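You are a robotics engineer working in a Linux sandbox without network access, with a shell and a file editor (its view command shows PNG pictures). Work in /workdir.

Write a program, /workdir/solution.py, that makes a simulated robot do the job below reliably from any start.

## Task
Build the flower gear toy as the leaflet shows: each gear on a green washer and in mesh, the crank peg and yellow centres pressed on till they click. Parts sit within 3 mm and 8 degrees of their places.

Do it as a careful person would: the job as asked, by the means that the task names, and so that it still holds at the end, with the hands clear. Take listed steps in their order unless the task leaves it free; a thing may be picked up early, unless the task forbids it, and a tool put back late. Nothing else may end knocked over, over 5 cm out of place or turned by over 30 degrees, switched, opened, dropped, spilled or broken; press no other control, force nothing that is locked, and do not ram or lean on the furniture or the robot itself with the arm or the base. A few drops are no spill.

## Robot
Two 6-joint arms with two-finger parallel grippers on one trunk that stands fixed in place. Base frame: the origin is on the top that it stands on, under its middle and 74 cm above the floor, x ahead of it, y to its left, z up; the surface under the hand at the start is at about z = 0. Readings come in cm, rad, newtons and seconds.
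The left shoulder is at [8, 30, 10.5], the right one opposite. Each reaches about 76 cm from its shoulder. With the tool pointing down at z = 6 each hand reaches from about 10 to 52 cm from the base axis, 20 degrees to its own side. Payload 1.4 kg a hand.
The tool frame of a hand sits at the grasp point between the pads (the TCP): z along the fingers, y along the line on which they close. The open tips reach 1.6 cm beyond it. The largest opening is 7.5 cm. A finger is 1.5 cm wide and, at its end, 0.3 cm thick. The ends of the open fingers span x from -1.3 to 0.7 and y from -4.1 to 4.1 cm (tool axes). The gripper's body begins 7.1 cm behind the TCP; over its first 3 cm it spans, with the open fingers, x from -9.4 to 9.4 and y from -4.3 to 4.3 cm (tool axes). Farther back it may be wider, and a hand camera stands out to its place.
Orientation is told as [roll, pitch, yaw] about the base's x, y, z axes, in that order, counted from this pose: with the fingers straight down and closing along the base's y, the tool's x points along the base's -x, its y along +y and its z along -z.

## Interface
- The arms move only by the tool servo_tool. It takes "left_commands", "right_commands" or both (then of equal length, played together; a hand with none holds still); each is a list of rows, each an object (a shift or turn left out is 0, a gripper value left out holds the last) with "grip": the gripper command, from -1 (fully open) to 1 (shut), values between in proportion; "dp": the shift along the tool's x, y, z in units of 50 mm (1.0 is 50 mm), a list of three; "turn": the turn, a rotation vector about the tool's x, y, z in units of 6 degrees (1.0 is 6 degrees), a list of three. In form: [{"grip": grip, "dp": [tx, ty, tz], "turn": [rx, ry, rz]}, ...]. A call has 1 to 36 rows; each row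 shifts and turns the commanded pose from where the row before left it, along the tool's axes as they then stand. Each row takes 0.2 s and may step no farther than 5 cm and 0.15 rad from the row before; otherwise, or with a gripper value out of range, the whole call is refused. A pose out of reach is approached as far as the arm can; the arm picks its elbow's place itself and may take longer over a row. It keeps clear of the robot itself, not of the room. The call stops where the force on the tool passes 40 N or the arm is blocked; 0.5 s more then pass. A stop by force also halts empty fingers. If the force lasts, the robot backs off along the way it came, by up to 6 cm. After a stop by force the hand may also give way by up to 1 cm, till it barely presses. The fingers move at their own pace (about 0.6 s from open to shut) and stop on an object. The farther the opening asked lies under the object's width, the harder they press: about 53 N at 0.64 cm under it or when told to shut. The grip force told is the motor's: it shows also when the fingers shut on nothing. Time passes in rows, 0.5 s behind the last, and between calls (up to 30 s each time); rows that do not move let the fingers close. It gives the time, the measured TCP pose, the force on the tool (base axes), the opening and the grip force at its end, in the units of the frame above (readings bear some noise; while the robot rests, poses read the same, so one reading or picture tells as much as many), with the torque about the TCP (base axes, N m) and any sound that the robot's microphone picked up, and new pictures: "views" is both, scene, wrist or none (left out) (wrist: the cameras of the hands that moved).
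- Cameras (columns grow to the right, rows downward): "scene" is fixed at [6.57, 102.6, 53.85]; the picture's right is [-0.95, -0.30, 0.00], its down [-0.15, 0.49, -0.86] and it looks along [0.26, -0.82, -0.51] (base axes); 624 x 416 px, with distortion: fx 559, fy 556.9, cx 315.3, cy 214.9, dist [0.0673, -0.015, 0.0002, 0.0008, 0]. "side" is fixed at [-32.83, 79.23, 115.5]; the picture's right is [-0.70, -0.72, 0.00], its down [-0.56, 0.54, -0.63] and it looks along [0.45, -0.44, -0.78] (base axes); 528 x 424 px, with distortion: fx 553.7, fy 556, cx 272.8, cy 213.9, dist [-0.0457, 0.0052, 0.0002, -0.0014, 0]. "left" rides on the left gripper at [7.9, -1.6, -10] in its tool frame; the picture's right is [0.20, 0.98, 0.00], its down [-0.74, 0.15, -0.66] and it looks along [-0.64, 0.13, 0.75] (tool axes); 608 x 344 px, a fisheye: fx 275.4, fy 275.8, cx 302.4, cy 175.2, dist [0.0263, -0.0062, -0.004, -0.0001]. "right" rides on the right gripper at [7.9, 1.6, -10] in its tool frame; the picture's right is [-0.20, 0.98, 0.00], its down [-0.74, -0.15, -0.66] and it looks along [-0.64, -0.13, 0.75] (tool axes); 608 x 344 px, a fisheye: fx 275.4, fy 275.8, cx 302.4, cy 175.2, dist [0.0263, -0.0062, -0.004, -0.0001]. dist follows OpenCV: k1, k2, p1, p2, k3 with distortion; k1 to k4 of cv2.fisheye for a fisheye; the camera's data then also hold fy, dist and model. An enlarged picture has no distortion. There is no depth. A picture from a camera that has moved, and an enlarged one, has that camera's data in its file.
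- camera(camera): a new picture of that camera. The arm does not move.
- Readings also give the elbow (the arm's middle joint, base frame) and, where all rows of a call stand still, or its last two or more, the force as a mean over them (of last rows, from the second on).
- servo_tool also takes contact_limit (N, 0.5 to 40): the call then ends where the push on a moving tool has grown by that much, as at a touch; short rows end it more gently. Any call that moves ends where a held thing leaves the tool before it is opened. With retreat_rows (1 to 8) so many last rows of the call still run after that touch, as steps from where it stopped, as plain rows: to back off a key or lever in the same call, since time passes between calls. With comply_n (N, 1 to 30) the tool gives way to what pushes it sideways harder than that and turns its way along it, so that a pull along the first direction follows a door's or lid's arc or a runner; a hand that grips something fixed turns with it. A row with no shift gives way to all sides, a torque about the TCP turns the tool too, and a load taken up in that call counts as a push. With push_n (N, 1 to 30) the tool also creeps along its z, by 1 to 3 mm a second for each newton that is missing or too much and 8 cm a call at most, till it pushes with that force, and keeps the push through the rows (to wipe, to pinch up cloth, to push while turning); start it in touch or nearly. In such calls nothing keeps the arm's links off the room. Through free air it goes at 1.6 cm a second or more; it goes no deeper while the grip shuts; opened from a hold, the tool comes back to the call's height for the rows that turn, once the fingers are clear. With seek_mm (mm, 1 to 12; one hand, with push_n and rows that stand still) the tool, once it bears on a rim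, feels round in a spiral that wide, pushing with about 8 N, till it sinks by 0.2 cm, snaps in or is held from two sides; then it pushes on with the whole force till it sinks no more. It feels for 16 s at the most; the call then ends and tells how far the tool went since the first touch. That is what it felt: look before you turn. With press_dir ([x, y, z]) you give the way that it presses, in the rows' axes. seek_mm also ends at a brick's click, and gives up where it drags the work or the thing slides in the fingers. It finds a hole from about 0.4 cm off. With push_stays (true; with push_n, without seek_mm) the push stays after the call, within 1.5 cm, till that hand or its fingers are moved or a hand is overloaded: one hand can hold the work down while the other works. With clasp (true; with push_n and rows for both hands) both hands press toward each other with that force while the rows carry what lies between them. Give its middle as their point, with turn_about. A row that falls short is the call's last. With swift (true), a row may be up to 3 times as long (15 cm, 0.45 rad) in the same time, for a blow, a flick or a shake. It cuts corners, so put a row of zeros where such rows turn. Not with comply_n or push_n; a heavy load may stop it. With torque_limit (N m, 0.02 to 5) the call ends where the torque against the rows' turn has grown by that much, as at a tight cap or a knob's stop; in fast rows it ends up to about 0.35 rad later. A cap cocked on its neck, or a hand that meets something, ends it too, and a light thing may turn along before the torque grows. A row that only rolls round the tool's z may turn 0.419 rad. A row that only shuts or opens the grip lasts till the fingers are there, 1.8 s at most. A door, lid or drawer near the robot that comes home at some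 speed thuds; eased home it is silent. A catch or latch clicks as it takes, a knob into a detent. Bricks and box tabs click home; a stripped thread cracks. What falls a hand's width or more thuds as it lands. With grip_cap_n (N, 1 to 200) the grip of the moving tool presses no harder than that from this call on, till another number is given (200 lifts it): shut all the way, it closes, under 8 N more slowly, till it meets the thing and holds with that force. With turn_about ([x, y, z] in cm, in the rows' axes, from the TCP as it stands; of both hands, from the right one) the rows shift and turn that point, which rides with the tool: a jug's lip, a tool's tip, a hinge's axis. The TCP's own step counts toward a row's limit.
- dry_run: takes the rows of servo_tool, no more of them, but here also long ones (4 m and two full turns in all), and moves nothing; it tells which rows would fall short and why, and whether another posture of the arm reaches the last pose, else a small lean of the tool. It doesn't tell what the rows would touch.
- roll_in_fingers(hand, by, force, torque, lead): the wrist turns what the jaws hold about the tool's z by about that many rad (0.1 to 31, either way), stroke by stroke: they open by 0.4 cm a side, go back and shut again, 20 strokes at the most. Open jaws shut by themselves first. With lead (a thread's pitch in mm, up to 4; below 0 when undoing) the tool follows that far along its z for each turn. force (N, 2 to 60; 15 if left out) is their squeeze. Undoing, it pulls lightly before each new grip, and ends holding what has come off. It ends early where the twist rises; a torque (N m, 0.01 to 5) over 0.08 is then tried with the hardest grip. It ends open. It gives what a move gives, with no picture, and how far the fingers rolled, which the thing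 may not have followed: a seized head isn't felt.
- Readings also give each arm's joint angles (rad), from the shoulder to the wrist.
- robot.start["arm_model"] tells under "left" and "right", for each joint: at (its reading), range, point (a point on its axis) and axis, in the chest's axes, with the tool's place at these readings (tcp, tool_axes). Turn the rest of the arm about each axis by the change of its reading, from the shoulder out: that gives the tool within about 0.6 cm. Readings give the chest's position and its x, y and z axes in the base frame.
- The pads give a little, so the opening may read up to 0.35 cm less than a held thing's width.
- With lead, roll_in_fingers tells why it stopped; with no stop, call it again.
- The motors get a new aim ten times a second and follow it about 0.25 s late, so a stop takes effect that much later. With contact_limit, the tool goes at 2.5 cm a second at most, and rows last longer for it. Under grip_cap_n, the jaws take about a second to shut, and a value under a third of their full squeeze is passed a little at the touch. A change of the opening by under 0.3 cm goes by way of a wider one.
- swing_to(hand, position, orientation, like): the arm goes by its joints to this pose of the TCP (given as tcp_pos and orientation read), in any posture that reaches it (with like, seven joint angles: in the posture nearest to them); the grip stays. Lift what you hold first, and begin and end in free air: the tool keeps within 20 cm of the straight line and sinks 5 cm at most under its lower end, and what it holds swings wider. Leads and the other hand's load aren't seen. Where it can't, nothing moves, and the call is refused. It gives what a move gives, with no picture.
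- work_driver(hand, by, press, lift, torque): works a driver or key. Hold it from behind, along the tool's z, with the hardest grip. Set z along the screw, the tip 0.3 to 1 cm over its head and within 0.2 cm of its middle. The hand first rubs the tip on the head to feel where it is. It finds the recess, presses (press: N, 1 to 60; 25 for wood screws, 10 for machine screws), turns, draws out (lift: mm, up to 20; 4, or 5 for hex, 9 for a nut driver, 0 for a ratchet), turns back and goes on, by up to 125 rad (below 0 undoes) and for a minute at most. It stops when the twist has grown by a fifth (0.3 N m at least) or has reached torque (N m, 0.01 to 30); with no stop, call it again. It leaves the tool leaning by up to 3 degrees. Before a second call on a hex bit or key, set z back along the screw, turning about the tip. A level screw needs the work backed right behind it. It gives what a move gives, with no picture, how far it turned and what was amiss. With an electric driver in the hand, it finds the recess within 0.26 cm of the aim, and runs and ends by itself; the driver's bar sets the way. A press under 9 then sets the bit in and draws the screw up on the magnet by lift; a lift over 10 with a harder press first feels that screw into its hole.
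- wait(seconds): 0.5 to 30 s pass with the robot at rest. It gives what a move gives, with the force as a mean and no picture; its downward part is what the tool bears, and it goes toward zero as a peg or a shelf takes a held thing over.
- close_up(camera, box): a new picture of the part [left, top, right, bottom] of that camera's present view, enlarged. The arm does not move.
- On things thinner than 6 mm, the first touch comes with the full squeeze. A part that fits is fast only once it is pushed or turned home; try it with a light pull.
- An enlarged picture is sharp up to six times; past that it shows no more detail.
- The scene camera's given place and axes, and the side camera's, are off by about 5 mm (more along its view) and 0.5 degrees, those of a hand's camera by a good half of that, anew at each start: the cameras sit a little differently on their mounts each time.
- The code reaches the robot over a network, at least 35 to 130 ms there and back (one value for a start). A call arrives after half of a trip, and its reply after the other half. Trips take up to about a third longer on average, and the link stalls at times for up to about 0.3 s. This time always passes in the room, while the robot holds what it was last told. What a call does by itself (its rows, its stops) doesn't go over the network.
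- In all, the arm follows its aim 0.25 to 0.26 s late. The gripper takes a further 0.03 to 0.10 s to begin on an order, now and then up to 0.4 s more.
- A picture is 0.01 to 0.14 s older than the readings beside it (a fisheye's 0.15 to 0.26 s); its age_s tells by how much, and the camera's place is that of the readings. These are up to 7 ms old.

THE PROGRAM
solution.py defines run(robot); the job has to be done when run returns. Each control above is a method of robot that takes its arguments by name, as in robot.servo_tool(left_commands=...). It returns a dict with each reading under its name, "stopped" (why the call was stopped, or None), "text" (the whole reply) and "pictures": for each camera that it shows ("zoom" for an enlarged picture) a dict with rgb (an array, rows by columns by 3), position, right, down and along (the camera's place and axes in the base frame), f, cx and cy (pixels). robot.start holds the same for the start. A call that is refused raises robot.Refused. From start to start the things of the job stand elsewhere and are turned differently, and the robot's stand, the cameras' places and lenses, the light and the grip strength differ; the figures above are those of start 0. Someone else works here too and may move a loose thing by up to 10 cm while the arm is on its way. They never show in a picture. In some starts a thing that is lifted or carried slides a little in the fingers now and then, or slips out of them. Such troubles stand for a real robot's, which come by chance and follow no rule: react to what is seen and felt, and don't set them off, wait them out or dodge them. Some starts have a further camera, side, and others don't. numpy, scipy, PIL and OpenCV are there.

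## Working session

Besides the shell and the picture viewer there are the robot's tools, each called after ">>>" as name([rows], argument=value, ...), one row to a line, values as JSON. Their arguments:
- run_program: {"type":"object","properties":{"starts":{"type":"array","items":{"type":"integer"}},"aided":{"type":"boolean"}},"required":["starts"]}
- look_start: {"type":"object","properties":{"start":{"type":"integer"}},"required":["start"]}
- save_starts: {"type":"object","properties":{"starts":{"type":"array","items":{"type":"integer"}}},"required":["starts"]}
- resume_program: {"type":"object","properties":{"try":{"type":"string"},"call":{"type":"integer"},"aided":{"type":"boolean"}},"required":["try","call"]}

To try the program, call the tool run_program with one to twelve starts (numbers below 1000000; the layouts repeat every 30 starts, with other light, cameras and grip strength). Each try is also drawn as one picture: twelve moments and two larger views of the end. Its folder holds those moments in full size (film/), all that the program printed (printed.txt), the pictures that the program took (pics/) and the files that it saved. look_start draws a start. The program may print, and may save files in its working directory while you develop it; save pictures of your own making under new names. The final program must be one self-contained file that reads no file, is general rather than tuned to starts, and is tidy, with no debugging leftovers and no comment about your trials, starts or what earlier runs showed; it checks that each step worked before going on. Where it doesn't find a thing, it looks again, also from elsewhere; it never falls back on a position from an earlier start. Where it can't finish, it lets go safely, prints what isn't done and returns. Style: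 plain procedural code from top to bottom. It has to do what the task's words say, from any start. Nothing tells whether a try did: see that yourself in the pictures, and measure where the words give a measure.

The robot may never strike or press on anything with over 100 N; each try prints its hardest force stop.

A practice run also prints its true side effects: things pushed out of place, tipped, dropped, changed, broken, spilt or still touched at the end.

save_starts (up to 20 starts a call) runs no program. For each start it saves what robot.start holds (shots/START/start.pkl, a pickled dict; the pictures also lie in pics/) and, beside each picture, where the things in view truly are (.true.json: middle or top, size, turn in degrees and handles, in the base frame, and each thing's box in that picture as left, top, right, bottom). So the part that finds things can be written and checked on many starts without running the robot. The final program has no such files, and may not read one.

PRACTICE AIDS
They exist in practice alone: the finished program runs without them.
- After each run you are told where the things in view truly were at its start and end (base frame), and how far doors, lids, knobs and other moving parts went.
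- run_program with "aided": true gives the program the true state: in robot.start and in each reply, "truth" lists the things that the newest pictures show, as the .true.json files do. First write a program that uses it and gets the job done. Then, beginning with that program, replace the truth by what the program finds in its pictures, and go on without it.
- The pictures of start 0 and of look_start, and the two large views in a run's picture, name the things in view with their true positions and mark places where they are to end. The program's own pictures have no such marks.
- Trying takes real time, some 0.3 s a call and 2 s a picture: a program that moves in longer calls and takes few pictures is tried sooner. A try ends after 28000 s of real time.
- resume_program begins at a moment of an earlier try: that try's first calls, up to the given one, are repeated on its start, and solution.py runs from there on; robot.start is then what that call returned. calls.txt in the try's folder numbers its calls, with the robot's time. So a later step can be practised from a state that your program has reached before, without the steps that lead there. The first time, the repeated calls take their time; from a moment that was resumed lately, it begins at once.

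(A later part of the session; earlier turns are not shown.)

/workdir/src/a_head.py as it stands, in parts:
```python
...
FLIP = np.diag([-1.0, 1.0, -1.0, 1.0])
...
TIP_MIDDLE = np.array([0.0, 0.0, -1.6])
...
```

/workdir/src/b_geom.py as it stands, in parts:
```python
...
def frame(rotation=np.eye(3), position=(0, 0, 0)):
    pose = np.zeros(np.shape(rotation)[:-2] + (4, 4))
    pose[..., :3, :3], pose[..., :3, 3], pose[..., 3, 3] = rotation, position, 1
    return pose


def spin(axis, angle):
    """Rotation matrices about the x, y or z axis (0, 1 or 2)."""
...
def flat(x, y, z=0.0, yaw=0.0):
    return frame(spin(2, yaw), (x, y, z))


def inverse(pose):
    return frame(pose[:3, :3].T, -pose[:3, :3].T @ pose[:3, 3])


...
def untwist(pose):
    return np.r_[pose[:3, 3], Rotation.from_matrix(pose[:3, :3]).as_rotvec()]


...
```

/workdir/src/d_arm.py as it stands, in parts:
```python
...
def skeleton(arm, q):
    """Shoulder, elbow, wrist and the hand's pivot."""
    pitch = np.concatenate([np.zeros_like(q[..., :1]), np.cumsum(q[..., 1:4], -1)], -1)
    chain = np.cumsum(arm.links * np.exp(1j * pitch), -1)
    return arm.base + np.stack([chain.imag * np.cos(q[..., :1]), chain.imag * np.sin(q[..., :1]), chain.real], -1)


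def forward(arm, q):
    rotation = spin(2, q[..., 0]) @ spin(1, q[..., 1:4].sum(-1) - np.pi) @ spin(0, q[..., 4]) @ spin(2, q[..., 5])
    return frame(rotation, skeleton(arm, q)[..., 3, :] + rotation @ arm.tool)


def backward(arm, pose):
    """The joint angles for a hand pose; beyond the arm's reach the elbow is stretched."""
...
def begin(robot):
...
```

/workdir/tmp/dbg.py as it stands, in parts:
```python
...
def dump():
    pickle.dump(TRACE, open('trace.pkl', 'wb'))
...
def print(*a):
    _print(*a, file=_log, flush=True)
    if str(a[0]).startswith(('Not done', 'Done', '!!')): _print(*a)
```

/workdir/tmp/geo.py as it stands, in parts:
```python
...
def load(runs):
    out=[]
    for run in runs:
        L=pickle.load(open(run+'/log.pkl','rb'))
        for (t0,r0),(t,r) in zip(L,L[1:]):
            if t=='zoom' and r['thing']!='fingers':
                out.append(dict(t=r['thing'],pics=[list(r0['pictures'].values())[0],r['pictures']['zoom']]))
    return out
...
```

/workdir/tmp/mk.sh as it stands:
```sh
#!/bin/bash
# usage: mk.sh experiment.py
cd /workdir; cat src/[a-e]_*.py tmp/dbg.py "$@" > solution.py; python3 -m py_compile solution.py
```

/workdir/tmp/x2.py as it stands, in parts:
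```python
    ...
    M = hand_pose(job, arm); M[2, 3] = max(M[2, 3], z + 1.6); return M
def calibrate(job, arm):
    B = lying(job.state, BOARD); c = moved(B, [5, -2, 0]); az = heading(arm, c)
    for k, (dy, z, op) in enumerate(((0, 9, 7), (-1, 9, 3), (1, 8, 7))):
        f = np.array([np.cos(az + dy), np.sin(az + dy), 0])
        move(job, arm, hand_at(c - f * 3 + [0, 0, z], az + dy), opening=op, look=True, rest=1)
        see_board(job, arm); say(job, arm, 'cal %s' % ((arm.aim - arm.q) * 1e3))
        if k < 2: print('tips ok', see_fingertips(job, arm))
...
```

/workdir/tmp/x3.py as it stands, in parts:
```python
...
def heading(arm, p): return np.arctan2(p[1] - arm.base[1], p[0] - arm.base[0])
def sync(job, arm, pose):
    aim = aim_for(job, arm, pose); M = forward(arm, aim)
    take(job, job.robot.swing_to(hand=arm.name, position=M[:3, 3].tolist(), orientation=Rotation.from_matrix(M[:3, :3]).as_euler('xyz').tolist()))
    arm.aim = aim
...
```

>>> run_program(starts=[18], aided=true)

```text
start 18: the program ran to its end; ended at 74 s after 60 calls; force stops 0; side effects: none; picture: runs/018_start18/film.png
truly, at the start (base frame, cm): gear board middle [33.4, 26.8, 2.9], turned -92.0 degrees; leaf washer middle [15.2, -2.4, 0.5], turned -158.0 degrees; petal gear middle [45.4, 54.9, 1.0], turned 153.0 degrees; leaf washer middle [23.9, 0.5, 0.5], turned 176.0 degrees; petal gear middle [22.2, 53.5, 1.0], turned -31.0 degrees; leaf washer middle [13.9, -11.2, 0.5], turned 74.0 degrees; petal gear middle [12.5, 52.4, 1.0], turned 18.0 degrees; leaf washer middle [49.6, -4.5, 0.5], turned -152.0 degrees; petal gear middle [13.4, 41.0, 1.0], turned -99.0 degrees; leaf washer middle [35.3, 2.5, 0.5], turned -134.0 degrees; petal gear middle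 [17.5, 29.0, 1.0], turned -105.0 degrees; flower centre middle [44.4, 11.5, 0.6], turned -30.0 degrees; flower centre middle [49.1, 5.0, 0.6], turned 164.0 degrees; flower centre middle [22.0, 15.8, 0.6], turned 40.0 degrees; flower centre middle [49.5, 22.6, 0.6], turned 62.0 degrees; flower centre middle [20.0, -4.4, 0.6], turned -163.0 degrees
truly, at the end (base frame, cm): gear board middle [33.4, 26.8, 2.9], turned -92.0 degrees; leaf washer middle [15.2, -2.4, 0.5], turned -158.0 degrees; petal gear middle [45.4, 54.9, 1.0], turned 153.0 degrees; leaf washer middle [23.9, 0.5, 0.5], turned 176.0 degrees; petal gear middle [22.2, 53.5, 1.0], turned -31.0 degrees; leaf washer middle [13.9, -11.2, 0.5], turned 74.0 degrees; petal gear middle [12.5, 52.4, 1.0], turned 18.0 degrees; leaf washer middle [49.6, -4.5, 0.5], turned -152.0 degrees; petal gear middle [13.4, 41.0, 1.0], turned -99.0 degrees; leaf washer middle [35.3, 2.5, 0.5], turned -134.0 degrees; petal gear middle [17.5, 29.0, 1.0], turned -105.0 degrees; flower centre middle [44.4, 11.5, 0.6], turned -30.0 degrees; flower centre middle [49.1, 5.0, 0.6], turned 164.0 degrees; flower centre middle [22.0, 15.8, 0.6], turned 40.0 degrees; flower centre middle [49.5, 22.6, 0.6], turned 62.0 degrees; flower centre middle [20.0, -4.4, 0.6], turned -163.0 degrees
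```

```bash
cd /workdir; cat runs/018*/log.txt | tr -s ' '
```

```text
jump [0. 0. 0. 0. 0. 0.] [ -1.5 -15.6 -5. 8.1 -8.2 -10.5] [ 1.5 15.6 5. -8.1 8.2 10.5]
jump [0. 0. 0. 0. 0. 0.] [ -1.5 -17.6 -2. 4.1 -7.2 -6.5] [ 1.5 17.6 2. -4.1 7.2 6.5]
jump [0. 0. 0. 0. 0. 0.] [ 3.5 -19.6 -3. 4.1 -12.2 -10.5] [-3.5 19.6 3. -4.1 12.2 10.5]
jump [0. 0. 0. 0. 0. 0.] [ -0.5 -15.6 -7. 4.1 -12.2 -10.5] [ 0.5 15.6 7. -4.1 12.2 10.5]
jump [0. 0. 0. 0. 0. 0.] [-0.5 -8.6 -2. 4.1 -7.2 -8.5] [ 0.5 8.6 2. -4.1 7.2 8.5]
slow [0. 0. 0. 0. 0. 0.] [ -0.5 -8.6 -7. 10.1 -12.2 -8.5] [ 0.5 8.6 7. -10.1 12.2 8.5]
slow [0. 0. 0. 0. 0. 0.] [ -1.5 -6.6 -9. 10.1 -10.2 -10.5] [ 1.5 6.6 9. -10.1 10.2 10.5]
slow [0. 0. 0. 0. 0. 0.] [-1.5 -5.6 -9. 10.1 -5.2 -6.5] [ 1.5 5.6 9. -10.1 5.2 6.5]
slow [0. 0. 0. 0. 0. 0.] [ -1.5 -13.6 -5. 6.1 -7.2 -10.5] [ 1.5 13.6 5. -6.1 7.2 10.5]
slow [0. 0. 0. 0. 0. 0.] [ -5.5 -5.6 -10. 11.1 -3.2 -5.5] [ 5.5 5.6 10. -11.1 3.2 5.5]
rest [0. 0. 0. 0. 0. 0.] [-1.5 -8.6 -9. 11.1 -8.2 -5.5] [ 1.5 8.6 9. -11.1 8.2 5.5]
rest [0. 0. 0. 0. 0. 0.] [ -1.5 -6.6 -7. 8.1 -7.2 -13.5] [ 1.5 6.6 7. -8.1 7.2 13.5]
rest [0. 0. 0. 0. 0. 0.] [ -1.5 -10.6 -2. 4.1 -7.2 -11.5] [ 1.5 10.6 2. -4.1 7.2 11.5]
rest [0. 0. 0. 0. 0. 0.] [ -0.5 -8.6 -7. 10.1 -8.2 -11.5] [ 0.5 8.6 7. -10.1 8.2 11.5]
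rest [0. 0. 0. 0. 0. 0.] [ -3.5 -12.6 -3. 4.1 -5.2 -8.5] [ 3.5 12.6 3. -4.1 5.2 8.5]
wait [0. 0. 0. 0. 0. 0.] [ -3.5 -10.6 -3. 4.1 -5.2 -8.5] [ 3.5 10.6 3. -4.1 5.2 8.5]
ramp13 [1. 0. 1.5 0. 0. 0. ] [ -3.5 -10.6 -3. 4.1 -5.2 -8.5] [ 4.5 10.6 4.5 -4.1 5.2 8.5]
ramp13 [2. 0. 3. 0. 0. 0.] [ -1.5 -10.6 5. 1.1 -5.2 -8.5] [ 3.5 10.6 -2. -1.1 5.2 8.5]
ramp13 [3. 0. 4.5 0. 0. 0. ] [ 3.5 -10.6 5. 1.1 -5.2 -6.5] [-0.5 10.6 -0.5 -1.1 5.2 6.5]
ramp13 [4. 0. 6. 0. 0. 0.] [ 3.5 -3.6 5. 3.1 -3.2 -6.5] [ 0.5 3.6 1. -3.1 3.2 6.5]
ramp13 [5. 0. 7.5 0. 0. 0. ] [ 3.5 -3.6 5. 1.1 -3.2 -6.5] [ 1.5 3.6 2.5 -1.1 3.2 6.5]
ramp13 [6. 0. 9. 0. 0. 0.] [ 3.5 -3.6 5. 1.1 -3.2 -5.5] [ 2.5 3.6 4. -1.1 3.2 5.5]
ramp13 [ 7. 0. 10.5 0. 0. 0. ] [ 5.5 -3.6 5. 1.1 -3.2 -6.5] [ 1.5 3.6 5.5 -1.1 3.2 6.5]
ramp13 [ 8. 0. 12. 0. 0. 0.] [ 5.5 -3.6 9. 1.1 -5.2 -6.5] [ 2.5 3.6 3. -1.1 5.2 6.5]
ramp13 [ 9. 0. 13.5 0. 0. 0. ] [ 6.5 -3.6 9. 1.1 -5.2 -6.5] [ 2.5 3.6 4.5 -1.1 5.2 6.5]
ramp13 [10. 0. 15. 0. 0. 0.] [ 8.5 -3.6 12. -0.9 -5.2 -5.5] [1.5 3.6 3. 0.9 5.2 5.5]
ramp13 [11. 0. 16.5 0. 0. 0. ] [10.5 -3.6 12. -0.9 -5.2 -6.5] [0.5 3.6 4.5 0.9 5.2 6.5]
ramp13 [12. 0. 18. 0. 0. 0.] [10.5 -3.6 12. -0.9 -5.2 -5.5] [1.5 3.6 6. 0.9 5.2 5.5]
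ramp13 [13. 0. 19.5 0. 0. 0. ] [10.5 -3.6 14. -0.9 -5.2 -5.5] [2.5 3.6 5.5 0.9 5.2 5.5]
ramp13 [14. 0. 21. 0. 0. 0.] [10.5 -1.6 16. 1.1 -3.2 -5.5] [ 3.5 1.6 5. -1.1 3.2 5.5]
ramp13 [15. 0. 22.5 0. 0. 0. ] [11.5 -1.6 16. -0.9 -3.2 -5.5] [3.5 1.6 6.5 0.9 3.2 5.5]
ramp13 [16. 0. 24. 0. 0. 0.] [13.5 -1.6 16. -0.9 -3.2 -5.5] [2.5 1.6 8. 0.9 3.2 5.5]
ramp13 [17. 0. 25.5 0. 0. 0. ] [13.5 -1.6 23. 1.1 -3.2 -5.5] [ 3.5 1.6 2.5 -1.1 3.2 5.5]
ramp13 [18. 0. 27. 0. 0. 0.] [13.5 -1.6 23. -0.9 -3.2 -5.5] [4.5 1.6 4. 0.9 3.2 5.5]
ramp13 [19. 0. 28.5 0. 0. 0. ] [17.5 -3.6 23. -0.9 -3.2 -5.5] [1.5 3.6 5.5 0.9 3.2 5.5]
ramp13 [20. 0. 30. 0. 0. 0.] [17.5 -1.6 23. -0.9 -3.2 -5.5] [2.5 1.6 7. 0.9 3.2 5.5]
ramp13 [21. 0. 31.5 0. 0. 0. ] [17.5 -1.6 26. -0.9 -3.2 -5.5] [3.5 1.6 5.5 0.9 3.2 5.5]
ramp13 [22. 0. 33. 0. 0. 0.] [17.5 -1.6 26. -0.9 -3.2 -5.5] [4.5 1.6 7. 0.9 3.2 5.5]
ramp13 [23. 0. 34.5 0. 0. 0. ] [18.5 -3.6 30. -0.9 -3.2 -5.5] [4.5 3.6 4.5 0.9 3.2 5.5]
ramp13 [24. 0. 36. 0. 0. 0.] [18.5 -1.6 30. -0.9 -1.2 -5.5] [5.5 1.6 6. 0.9 1.2 5.5]
ramp245 [24. 1.5 36. -1.5 1.5 0. ] [22.5 -1.6 30. -0.9 -1.2 -5.5] [ 1.5 3.1 6. -0.6 2.7 5.5]
ramp245 [24. 3. 36. -3. 3. 0.] [20.5 -1.6 33. -0.9 -1.2 -5.5] [ 3.5 4.6 3. -2.1 4.2 5.5]
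ramp245 [24. 4.5 36. -4.5 4.5 0. ] [24.5 -1.6 33. -0.9 -1.2 -5.5] [-0.5 6.1 3. -3.6 5.7 5.5]
ramp245 [24. 6. 36. -6. 6. 0.] [24.5 -1.6 33. -0.9 -1.2 -5.5] [-0.5 7.6 3. -5.1 7.2 5.5]
ramp245 [24. 7.5 36. -7.5 7.5 0. ] [24.5 -1.6 33. -0.9 -1.2 -5.5] [-0.5 9.1 3. -6.6 8.7 5.5]
ramp245 [24. 9. 36. -9. 9. 0.] [22.5 3.4 33. -2.9 8.8 -1.5] [ 1.5 5.6 3. -6.1 0.2 1.5]
ramp245 [ 24. 10.5 36. -10.5 10.5 0. ] [24.5 3.4 33. -2.9 6.8 -1.5] [-0.5 7.1 3. -7.6 3.7 1.5]
ramp245 [ 24. 12. 36. -12. 12. 0.] [22.5 7.4 33. -2.9 6.8 -1.5] [ 1.5 4.6 3. -9.1 5.2 1.5]
ramp245 [ 24. 13.5 36. -13.5 13.5 0. ] [22.5 8.4 33. -5.9 6.8 -1.5] [ 1.5 5.1 3. -7.6 6.7 1.5]
ramp245 [ 24. 15. 36. -15. 15. 0.] [24.5 10.4 33. -3.9 6.8 -1.5] [ -0.5 4.6 3. -11.1 8.2 1.5]
ramp245 [ 24. 16.5 36. -16.5 16.5 0. ] [24.5 10.4 33. -5.9 6.8 -1.5] [ -0.5 6.1 3. -10.6 9.7 1.5]
ramp245 [ 24. 18. 36. -18. 18. 0.] [22.5 13.4 33. -7.9 12.8 -1.5] [ 1.5 4.6 3. -10.1 5.2 1.5]
ramp245 [ 24. 19.5 36. -19.5 19.5 0. ] [24.5 13.4 33. -7.9 12.8 -1.5] [ -0.5 6.1 3. -11.6 6.7 1.5]
ramp245 [ 24. 21. 36. -21. 21. 0.] [24.5 13.4 33. -7.9 12.8 -1.5] [ -0.5 7.6 3. -13.1 8.2 1.5]
ramp245 [ 24. 22.5 36. -22.5 22.5 0. ] [ 22.5 19.4 33. -12.9 15.8 -1.5] [ 1.5 3.1 3. -9.6 6.7 1.5]
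ramp245 [ 24. 24. 36. -24. 24. 0.] [ 22.5 19.4 33. -12.9 15.8 -1.5] [ 1.5 4.6 3. -11.1 8.2 1.5]
ramp245 [ 24. 25.5 36. -25.5 25.5 0. ] [ 24.5 19.4 33. -12.9 15.8 -1.5] [ -0.5 6.1 3. -12.6 9.7 1.5]
ramp245 [ 24. 27. 36. -27. 27. 0.] [ 22.5 24.4 33. -16.9 19.8 -1.5] [ 1.5 2.6 3. -10.1 7.2 1.5]
ramp245 [ 24. 28.5 36. -28.5 28.5 0. ] [ 22.5 22.4 33. -16.9 19.8 -1.5] [ 1.5 6.1 3. -11.6 8.7 1.5]
```

```bash
cd /workdir; cat > tmp/reach.py <<'E'
import sys,pickle;sys.path.insert(0,'/workdir/tmp')
from tr import *
st=pickle.load(open('shots/9/start.pkl','rb'))
job=begin(SimpleNamespace(start=st));L,R=job.arms
def hand_at(p, yaw, lean=0): return flat(*p, yaw) @ frame(spin(1,-lean)) @ frame(position=-TIP_MIDDLE)
def ok(a,P):
    q=backward(a,P);return (q>a.low+.04).all() and (q<a.high-.04).all() and q[2]>.25
if __name__=='__main__':
  print(L.links,L.tool,L.base)
  for lean in (-30,-15,0,10,20,30,45):
    for yaw in (0,60,105):
        o='lean %3d yaw %3d '%(lean,yaw)
        for z in (0,3,7.5,10,15,20,25):
            rs=[r for r in np.arange(4,75,.5) if ok(L,hand_at([6+r,30,z],np.radians(yaw),np.radians(lean)))]
            o+=' z%g:%s'%(z,'%g-%g'%(rs[0],rs[-1]) if rs else '-')
        print(o)
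  for s in range(0,30,6):
    st=pickle.load(open('shots/%d/start.pkl'%s,'rb'));job=begin(SimpleNamespace(start=st))
    for a in job.arms:
        read = frame(Rotation.from_euler('xyz', st[a.name + '_orientation']).as_matrix(), st[a.name + '_tcp_pos'])
        print(s,((backward(a,read)-a.q)*1e3).round(1), a.base.round(2))
E
python3 tmp/reach.py; grep -rh "fall short" runs/*/printed.txt | head -5 | cut -c1-600; python3 - <<'E'
import json;print(json.load(open('/workdir/runs/017_start3/pics/002_right.json')))
E
```

```text
[10.49      +2.00009839e+00j 26.40074993+1.24876223e-03j
 24.49879599-5.99936719e+00j  7.39806228+3.06832054e-03j] [-4.39924348e+00 -2.10930395e-05 -1.66323868e+01] [ 6. 30.  0.]
lean -30 yaw   0  z0:4-27.5 z3:4-24.5 z7.5:4-14 z10:- z15:- z20:- z25:-
lean -30 yaw  60  z0:4-37 z3:4-34.5 z7.5:4.5-27 z10:- z15:- z20:- z25:-
lean -30 yaw 105  z0:4-54 z3:4-53.5 z7.5:7.5-51 z10:12.5-49 z15:21.5-42.5 z20:- z25:-
lean -15 yaw   0  z0:4-37.5 z3:4-34.5 z7.5:4-29 z10:10-22.5 z15:- z20:- z25:-
lean -15 yaw  60  z0:4-43.5 z3:4-41.5 z7.5:5-36.5 z10:10-32.5 z15:- z20:- z25:-
lean -15 yaw 105  z0:4-53.5 z3:4-52 z7.5:8-49 z10:11.5-46.5 z15:20.5-39 z20:- z25:-
lean   0 yaw   0  z0:4-46 z3:4-44.5 z7.5:4-41 z10:6.5-38 z15:18-27 z20:- z25:-
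lean   0 yaw  60  z0:4-48.5 z3:4-46.5 z7.5:5-43 z10:8-40.5 z15:20-29 z20:- z25:-
lean   0 yaw 105  z0:4-51.5 z3:4-50 z7.5:8-46.5 z10:11.5-43.5 z15:23-32 z20:- z25:-
lean  10 yaw   0  z0:4-51 z3:4-50 z7.5:4-47.5 z10:6-46 z15:11.5-40 z20:- z25:-
lean  10 yaw  60  z0:4-51 z3:4-49.5 z7.5:6-46.5 z10:8-44.5 z15:16-37 z20:- z25:-
lean  10 yaw 105  z0:4-50 z3:5.5-48 z7.5:9.5-44 z10:13-40.5 z15:- z20:- z25:-
lean  20 yaw   0  z0:4-55.5 z3:4-54.5 z7.5:4.5-53 z10:5.5-51.5 z15:9-48 z20:15.5-42 z25:-
lean  20 yaw  60  z0:4-53.5 z3:5-52 z7.5:7.5-50 z10:9.5-48 z15:15-42 z20:- z25:-
lean  20 yaw 105  z0:12-48 z3:12-45.5 z7.5:12-40.5 z10:16.5-36 z15:- z20:- z25:-
lean  30 yaw   0  z0:7-60.5 z3:5.5-59.5 z7.5:5.5-57.5 z10:5.5-56.5 z15:7.5-53.5 z20:11.5-49.5 z25:17.5-43.5
lean  30 yaw  60  z0:6.5-55.5 z3:7.5-54.5 z7.5:10-52.5 z10:11.5-51 z15:16.5-46.5 z20:26-36.5 z25:-
lean  30 yaw 105  z0:37-45 z3:37-42 z7.5:- z10:- z15:- z20:- z25:-
lean  45 yaw   0  z0:14.5-67.5 z3:13-66.5 z7.5:10-65 z10:10-64 z15:10-61.5 z20:10-58 z25:10.5-54
lean  45 yaw  60  z0:12.5-58.5 z3:12.5-57.5 z7.5:13.5-56 z10:15-55 z15:19-52 z20:25-46.5 z25:-
lean  45 yaw 105  z0:- z3:- z7.5:- z10:- z15:- z20:- z25:-
0 [ 0.2  1.2  0.3  0.  -0.3 -2.2] [ 5.99 29.97  0.  ]
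0 [-0.6  1.1 -0.2  0.5  0.5 -0.4] [  5.99 -30.03   0.  ]
6 [-0.3  0.9 -2.4 -1.   0.7  0.3] [ 5.98 30.01  0.  ]
6 [-0.9  1.  -0.2  0.7 -1.5 -0.1] [  5.98 -29.99   0.  ]
12 [-0.9  1.3 -1.9  1.  -0.2  0.9] [ 6.   30.02  0.  ]
12 [-0.8 -1.5 -0.2  0.2 -0.6  0.8] [  6.   -29.98   0.  ]
18 [-0.  -1.1  2.6 -1.   0.6  0. ] [ 6.01 30.02  0.  ]
18 [-0.8  0.4  1.   0.1  0.4  2.8] [  6.01 -29.98   0.  ]
24 [ 1.3  0.4 -0.9  1.  -0.3  0.8] [ 6. 30.  0.]
24 [ 0.1 -1.6 -0.3 -0.6 -0.6 -1.1] [  6. -30.   0.]
[16, 30, 2] 0 0 {'stopped': None, 'text': "left hand would fall short: row 16, 17, 18, 19, 20 (row 16: the arm would meet the robot's body; short by 2.2 cm and 0.0 rad; no clear posture reaches the last pose from here; it does with the tool turned by [0.367, 0.367, 0.0] rad about the base axes)", 'left hand would fall short': "row 16, 17, 18, 19, 20 (row 16: the arm would meet the robot's body; short by 2.2 cm and 0.0 rad; no clear posture reaches the last pose from here; it does with the tool turned by [0.367, 0.367, 0.0] rad about the base axes)", 'truth': [{'name': 'gear board', 'centre': [
[19, 30, 2] 0 0 {'stopped': None, 'text': "left hand would fall short: row 17, 18, 19, 20 (row 17: the arm would meet the robot's body; short by 1.2 cm and 0.0 rad; no clear posture reaches the last pose from here; it does with the tool turned by [0.192, 0.192, 0.0] rad about the base axes)", 'left hand would fall short': "row 17, 18, 19, 20 (row 17: the arm would meet the robot's body; short by 1.2 cm and 0.0 rad; no clear posture reaches the last pose from here; it does with the tool turned by [0.192, 0.192, 0.0] rad about the base axes)", 'truth': [{'name': 'gear board', 'centre': [31.8, 2.
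[22, 30, 2] 0 0 {'stopped': None, 'text': "left hand would fall short: row 20 (row 20: the arm would meet the robot's body; short by 1.4 cm and 0.0 rad; no clear posture reaches the last pose from here; it does with the tool turned by [-0.192, 0.192, 0.0] rad about the base axes)", 'left hand would fall short': "row 20 (row 20: the arm would meet the robot's body; short by 1.4 cm and 0.0 rad; no clear posture reaches the last pose from here; it does with the tool turned by [-0.192, 0.192, 0.0] rad about the base axes)", 'truth': [{'name': 'gear board', 'centre': [31.8, 2.6, 2.9], 'size': [26.0
[16, 30, 2] 60 0 {'stopped': None, 'text': "left hand would fall short: row 16, 17, 18, 19, 20 (row 16: the arm would meet the robot's body; short by 1.4 cm and 0.0 rad; no clear posture reaches the last pose from here; it does with the tool turned by [-0.227, 0.122, 0.0] rad about the base axes)", 'left hand would fall short': "row 16, 17, 18, 19, 20 (row 16: the arm would meet the robot's body; short by 1.4 cm and 0.0 rad; no clear posture reaches the last pose from here; it does with the tool turned by [-0.227, 0.122, 0.0] rad about the base axes)", 'truth': [{'name': 'gear board', 'centre'
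[16, 30, 2] 90 0 {'stopped': None, 'text': "left hand would fall short: row 16, 17, 18, 19, 20 (row 16: the arm would meet the robot's body; short by 2.0 cm and 0.0 rad; no clear posture reaches the last pose from here; it does with the tool turned by [0.0, 0.524, 0.0] rad about the base axes)", 'left hand would fall short': "row 16, 17, 18, 19, 20 (row 16: the arm would meet the robot's body; short by 2.0 cm and 0.0 rad; no clear posture reaches the last pose from here; it does with the tool turned by [0.0, 0.524, 0.0] rad about the base axes)", 'truth': [{'name': 'gear board', 'centre': [31.
{'position': [21.25, -9.67, 20.46], 'right': [-0.615, 0.7885, -0.005], 'down': [0.5904, 0.4647, 0.6599], 'along': [0.5227, 0.4029, -0.7513], 'f': 275.4, 'cx': 302.4, 'cy': 175.2, 'fy': 275.8, 'dist': [0.0263, -0.0062, -0.004, -0.0001], 'model': 'fisheye', 'age_s': 0.192}
```

```bash
cd /workdir; python3 - <<'E'
s=open('/workdir/tmp/x2.py').read()
s=s[:s.index('def calibrate')]+'''
def hand_at(p, yaw, lean=0): return flat(*p, yaw) @ frame(spin(1,-lean)) @ frame(position=-TIP_MIDDLE)
def run(robot):
    job = begin(robot); L, R = job.arms
    rng = np.random.default_rng(int(abs(sum(robot.start['left_tcp_pos']) * 1000)))
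    sync(job, R, hand_at([26, -37, 12], -.35)); sync(job, L, hand_at([30, 25, 10], 0)); out = []
    while len(out) < 330:
        if len(out) % 2:
            h = rng.uniform(-1.7, 1.5); r = rng.uniform(7, 21); p = L.base + [r * np.cos(h), r * np.sin(h), rng.uniform(0, 9)]; away = np.array([np.cos(h), np.sin(h), 0])
        else:
            a = rng.uniform(-1.2, 2); r = rng.uniform(7, 20); p = np.array([r * np.cos(a), r * np.sin(a), rng.uniform(0, 9)]); away = np.array([1., 0, 0])
        P = hand_at(p, heading(L, p) + rng.uniform(-2, 2), np.radians(rng.uniform(-35, 45))); q = backward(L, P)
        if not ((q > L.low + .03).all() and (q < L.high - .03).all()): continue
        poses = [forward(L, L.aim), frame(position=away * 8) @ P, P]; rows = []
        for a, b in zip(poses, poses[1:]):
            step = untwist(inverse(a @ FLIP) @ b @ FLIP); rows.append({'dp': (step[:3] / 5).tolist(), 'turn': (np.degrees(step[3:]) / 6).tolist()})
        out.append((q, robot.dry_run(left_commands=rows)['text'][:400]))
    pickle.dump(out, open('oracle.pkl', 'wb'))
'''
open('/workdir/tmp/x3.py','w').write(s)
E
bash tmp/mk.sh tmp/x3.py
```

```text
(no output)
```

>>> run_program(starts=[18,3], aided=true)

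```text
start 18: the program ran to its end; ended at 38 s after 332 calls; force stops 0; side effects: none; picture: runs/019_start18/film.png
truly, at the start (base frame, cm): gear board middle [33.4, 26.8, 2.9], turned -92.0 degrees; leaf washer middle [15.2, -2.4, 0.5], turned -158.0 degrees; petal gear middle [45.4, 54.9, 1.0], turned 153.0 degrees; leaf washer middle [23.9, 0.5, 0.5], turned 176.0 degrees; petal gear middle [22.2, 53.5, 1.0], turned -31.0 degrees; leaf washer middle [13.9, -11.2, 0.5], turned 74.0 degrees; petal gear middle [12.5, 52.4, 1.0], turned 18.0 degrees; leaf washer middle [49.6, -4.5, 0.5], turned -152.0 degrees; petal gear middle [13.4, 41.0, 1.0], turned -99.0 degrees; leaf washer middle [35.3, 2.5, 0.5], turned -134.0 degrees; petal gear middle [17.5, 29.0, 1.0], turned -105.0 degrees; flower centre middle [44.4, 11.5, 0.6], turned -30.0 degrees; flower centre middle [49.1, 5.0, 0.6], turned 164.0 degrees; flower centre middle [22.0, 15.8, 0.6], turned 40.0 degrees; flower centre middle [49.5, 22.6, 0.6], turned 62.0 degrees; flower centre middle [20.0, -4.4, 0.6], turned -163.0 degrees
truly, at the end (base frame, cm): gear board middle [33.4, 26.8, 2.9], turned -92.0 degrees; leaf washer middle [15.2, -2.4, 0.5], turned -158.0 degrees; petal gear middle [45.4, 54.9, 1.0], turned 153.0 degrees; leaf washer middle [23.9, 0.5, 0.5], turned 176.0 degrees; petal gear middle [22.2, 53.5, 1.0], turned -31.0 degrees; leaf washer middle [13.9, -11.2, 0.5], turned 74.0 degrees; petal gear middle [12.5, 52.4, 1.0], turned 18.0 degrees; leaf washer middle [49.6, -4.5, 0.5], turned -152.0 degrees; petal gear middle [13.4, 41.0, 1.0], turned -99.0 degrees; leaf washer middle [35.3, 2.5, 0.5], turned -134.0 degrees; petal gear middle [17.5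, 29.0, 1.0], turned -105.0 degrees; flower centre middle [44.4, 11.5, 0.6], turned -30.0 degrees; flower centre middle [49.1, 5.0, 0.6], turned 164.0 degrees; flower centre middle [22.0, 15.8, 0.6], turned 40.0 degrees; flower centre middle [49.5, 22.6, 0.6], turned 62.0 degrees; flower centre middle [20.0, -4.4, 0.6], turned -163.0 degrees

start 3: the program ran to its end; ended at 26 s after 332 calls; force stops 0; side effects: none; picture: runs/019_start3/film.png
truly, at the start (base frame, cm): gear board middle [31.8, 2.6, 2.9], turned -91.0 degrees; leaf washer middle [44.5, 9.1, 0.5], turned -148.0 degrees; petal gear middle [40.7, 29.5, 1.0], turned 36.0 degrees; leaf washer middle [20.9, -14.7, 0.5], turned 151.0 degrees; petal gear middle [10.2, 10.6, 1.0], turned -82.0 degrees; leaf washer middle [28.5, -17.9, 0.5], turned 93.0 degrees; petal gear middle [31.6, 41.5, 1.0], turned -18.0 degrees; leaf washer middle [18.2, -3.0, 0.5], turned -147.0 degrees; petal gear middle [41.1, 20.5, 1.0], turned 7.0 degrees; leaf washer middle [43.4, -14.9, 0.5], turned 113.0 degrees; petal gear middle [29.3, 25.6, 1.0], turned 174.0 degrees; flower centre middle [45.4, -1.2, 0.6], turned 158.0 degrees; flower centre middle [20.4, 7.1, 0.6], turned 70.0 degrees; flower centre middle [45.8, -29.0, 0.6], turned -84.0 degrees; flower centre middle [30.3, -28.1, 0.6], turned -68.0 degrees; flower centre middle [16.5, -25.2, 0.6], turned 168.0 degrees
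truly, at the end (base frame, cm): gear board middle [31.8, 2.6, 2.9], turned -91.0 degrees; leaf washer middle [44.5, 9.1, 0.5], turned -148.0 degrees; petal gear middle [40.7, 29.5, 1.0], turned 36.0 degrees; leaf washer middle [20.9, -14.7, 0.5], turned 151.0 degrees; petal gear middle [10.2, 10.6, 1.0], turned -82.0 degrees; leaf washer middle [28.5, -17.9, 0.5], turned 93.0 degrees; petal gear middle [31.6, 41.5, 1.0], turned -18.0 degrees; leaf washer middle [18.2, -3.0, 0.5], turned -147.0 degrees; petal gear middle [41.1, 20.5, 1.0], turned 7.0 degrees; leaf washer middle [43.4, -14.9, 0.5], turned 113.0 degrees; petal gear middle [29.3, 25.6, 1.0], turned 174.0 degrees; flower centre middle [45.4, -1.2, 0.6], turned 158.0 degrees; flower centre middle [20.4, 7.1, 0.6], turned 70.0 degrees; flower centre middle [45.8, -29.0, 0.6], turned -84.0 degrees; flower centre middle [30.3, -28.1, 0.6], turned -68.0 degrees; flower centre middle [16.5, -25.2, 0.6], turned 168.0 degrees
```

```bash
cd /workdir; python3 - <<'E'
import pickle,glob,re,collections
O=[o for f in glob.glob('runs/019*/oracle.pkl') for o in pickle.load(open(f,'rb'))]
c=collections.Counter(re.sub(r'[-\d.]+','#',t.split('\n')[0])[:150] for q,t in O)
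for k,v in c.most_common(14): print(v,k)
E
```

```text
346 every row is in reach
183 left hand would fall short: row # (row #: the arm would meet the robot's body; short by # cm and # rad; no clear posture reaches the last pose from he
55 left hand would fall short: row #, # (row #: the arm would meet the robot's body; short by # cm and # rad; no clear posture reaches the last pose from
24 left hand would fall short: row #, # (row #: the arm would meet the robot's body; short by # cm and # rad; another posture of the arm reaches the last
14 left hand would fall short: row # (row #: joint # at its end (# is at the shoulder); short by # cm and # rad; another posture of the arm reaches the l
13 left hand would fall short: row #, # (row #: joint # at its end (# is at the shoulder); short by # cm and # rad; another posture of the arm reaches th
11 left hand would fall short: row # (row #: the arm would meet the robot's body; short by # cm and # rad; another posture of the arm reaches the last po
10 left hand would fall short: row #, # (row #: joint # at its end (# is at the shoulder); short by # cm and # rad; no clear posture reaches the last pos
4 left hand would fall short: row #, # (row #: joint #, # at its end (# is at the shoulder); short by # cm and # rad; another posture of the arm reaches
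```

```bash
cd /workdir; cat > tmp/orc.py <<'E'
from reach import *
import glob,re
from scipy.optimize import minimize
O=[o for f in glob.glob('runs/019*/oracle.pkl') for o in pickle.load(open(f,'rb'))]
O=[(q,t.split('\n')[0]) for q,t in O]
O=[(q,t) for q,t in O if t.startswith('every') or ("robot's body" in t and 'no clear' in t)]
Q=np.array([q for q,t in O]);bad=np.array([not t.startswith('every') for q,t in O]);P=forward(L,Q);S=skeleton(L,Q)
near=np.linalg.norm(P[:,:2,3]-L.base[:2],axis=1)<np.linalg.norm(P[:,:2,3],axis=1)
print(len(O),bad.mean(),bad[near].mean(),bad[~near].mean())
def pts(p): return np.einsum('nij,kj->nki',P[:,:3,:3],np.array(p,float))+P[:,None,:3,3]
def seg(X,a,b):
    a=np.broadcast_to(a,(len(X),3))[:,None];b=np.broadcast_to(b,(len(X),3))[:,None];d=b-a
    t=np.clip(((X-a)*d).sum(-1)/(d*d).sum(-1),0,1);return np.linalg.norm(X-a-t[...,None]*d,axis=-1).min(1)
G={'cam':pts([[-7.9,-1.6,11]]),'body':pts([[x,y,z] for x in(-.7,4.4,9.4) for y in(-4.3,4.3) for z in(5,11)]),'tips':pts([[0,4,-1.6],[0,-4,-1.6]]),'wrist':pts([[4.4,0,z] for z in(12,16,20)])}
def model(x,detail=False):
    D={}
    for i,(k,X) in enumerate(G.items()):
        D[k,'base']=seg(X,L.base,L.base+[0,0,10.5])-x[i]
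        D[k,'upper']=seg(X,S[:,0],S[:,1])-x[4+i]
        D[k,'mast']=seg(X,np.array([x[12],0,0]),np.array([x[12]+x[13],0,40]))-x[8+i]
    return D if detail else np.min(list(D.values()),0)
def loss(x): return np.log1p(np.exp(np.where(bad,1,-1)*model(x)*2)).sum()+1e-3*((x-x0)**2).sum()
x0=np.array([7,5,5,8,6,4,4,7,6,4,4,7,0,-5.]);x=minimize(loss,x0,method='Powell').x;print(x.round(1),loss(x))
m=model(x);print('missed',np.sort(m[bad&(m>0)]).round(1),'false',np.sort(m[~bad&(m<0)]).round(1))
import collections;D=model(x,True);K=list(D);print(collections.Counter(K[i] for i in np.argmin(list(D.values()),0)[bad]))
for i in np.nonzero(bad&(m>1))[0][:12]: print(P[i,:3,3].round(),Q[i].round(2),m[i].round(1),O[i][1][28:110])
E
python3 tmp/orc.py
```

```text
584 0.4075342465753425 0.4748427672955975 0.32706766917293234
[  8.6   8.9   5.    8.    5.7   4.    4.    7.    6.8   5.6   5.2  13.1
   1.1 -20.5] 115.71049498502603
missed [0.  0.  0.  0.1 0.2 0.3 0.3 0.4 0.4 0.4 0.5 0.6 0.7 0.7 0.8 1.4 1.5 1.6
 2.  2.2 3.6 3.6] false [-2.4 -2.3 -1.1 -0.9 -0.8 -0.8 -0.8 -0.8 -0.5 -0.5 -0.5 -0.4 -0.4 -0.4
 -0.4 -0.4 -0.3 -0.3 -0.2 -0.1 -0. ]
Counter({('body', 'base'): 108, ('wrist', 'mast'): 44, ('cam', 'base'): 37, ('body', 'mast'): 19, ('cam', 'mast'): 13, ('tips', 'mast'): 10, ('cam', 'upper'): 7})
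[ 9. 19.  4.] [-0.95  0.11  2.3   1.25 -0.19  0.32] 2.0 row 2 (row 2: the arm would meet the robot's body; short by 1.9 cm and 0.0 rad; no
[ 3. 15.  3.] [-2.39 -0.28  2.54  1.03  0.3  -1.1 ] 1.6 row 1, 2 (row 1: the arm would meet the robot's body; short by 10.1 cm and 1.222 r
[11. 16.  4.] [-1.73 -0.34  2.49  1.08  0.19 -1.11] 1.5 row 2 (row 2: the arm would meet the robot's body; short by 1.4 cm and 0.0 rad; no
[ 9. -6. 10.] [-1.47  0.32  1.55  1.13  0.12  0.69] 1.4 row 2 (row 2: the arm would meet the robot's body; short by 0.6 cm and 0.0 rad; no
[10. 42.  5.] [ 1.62  0.12  2.21  1.3  -0.17  0.32] 3.6 row 2 (row 2: the arm would meet the robot's body; short by 1.6 cm and 0.0 rad; no
[ 11. -15.   2.] [-1.68  0.82  1.21  1.15  0.36 -1.45] 3.6 row 1, 2 (row 1: the arm would meet the robot's body; short by 2.3 cm and 0.175 ra
[ 8. 44.  3.] [ 2.02  0.11  2.36  1.15 -0.36  0.6 ] 2.2 row 2 (row 2: the arm would meet the robot's body; short by 1.5 cm and 0.0 rad; no
```

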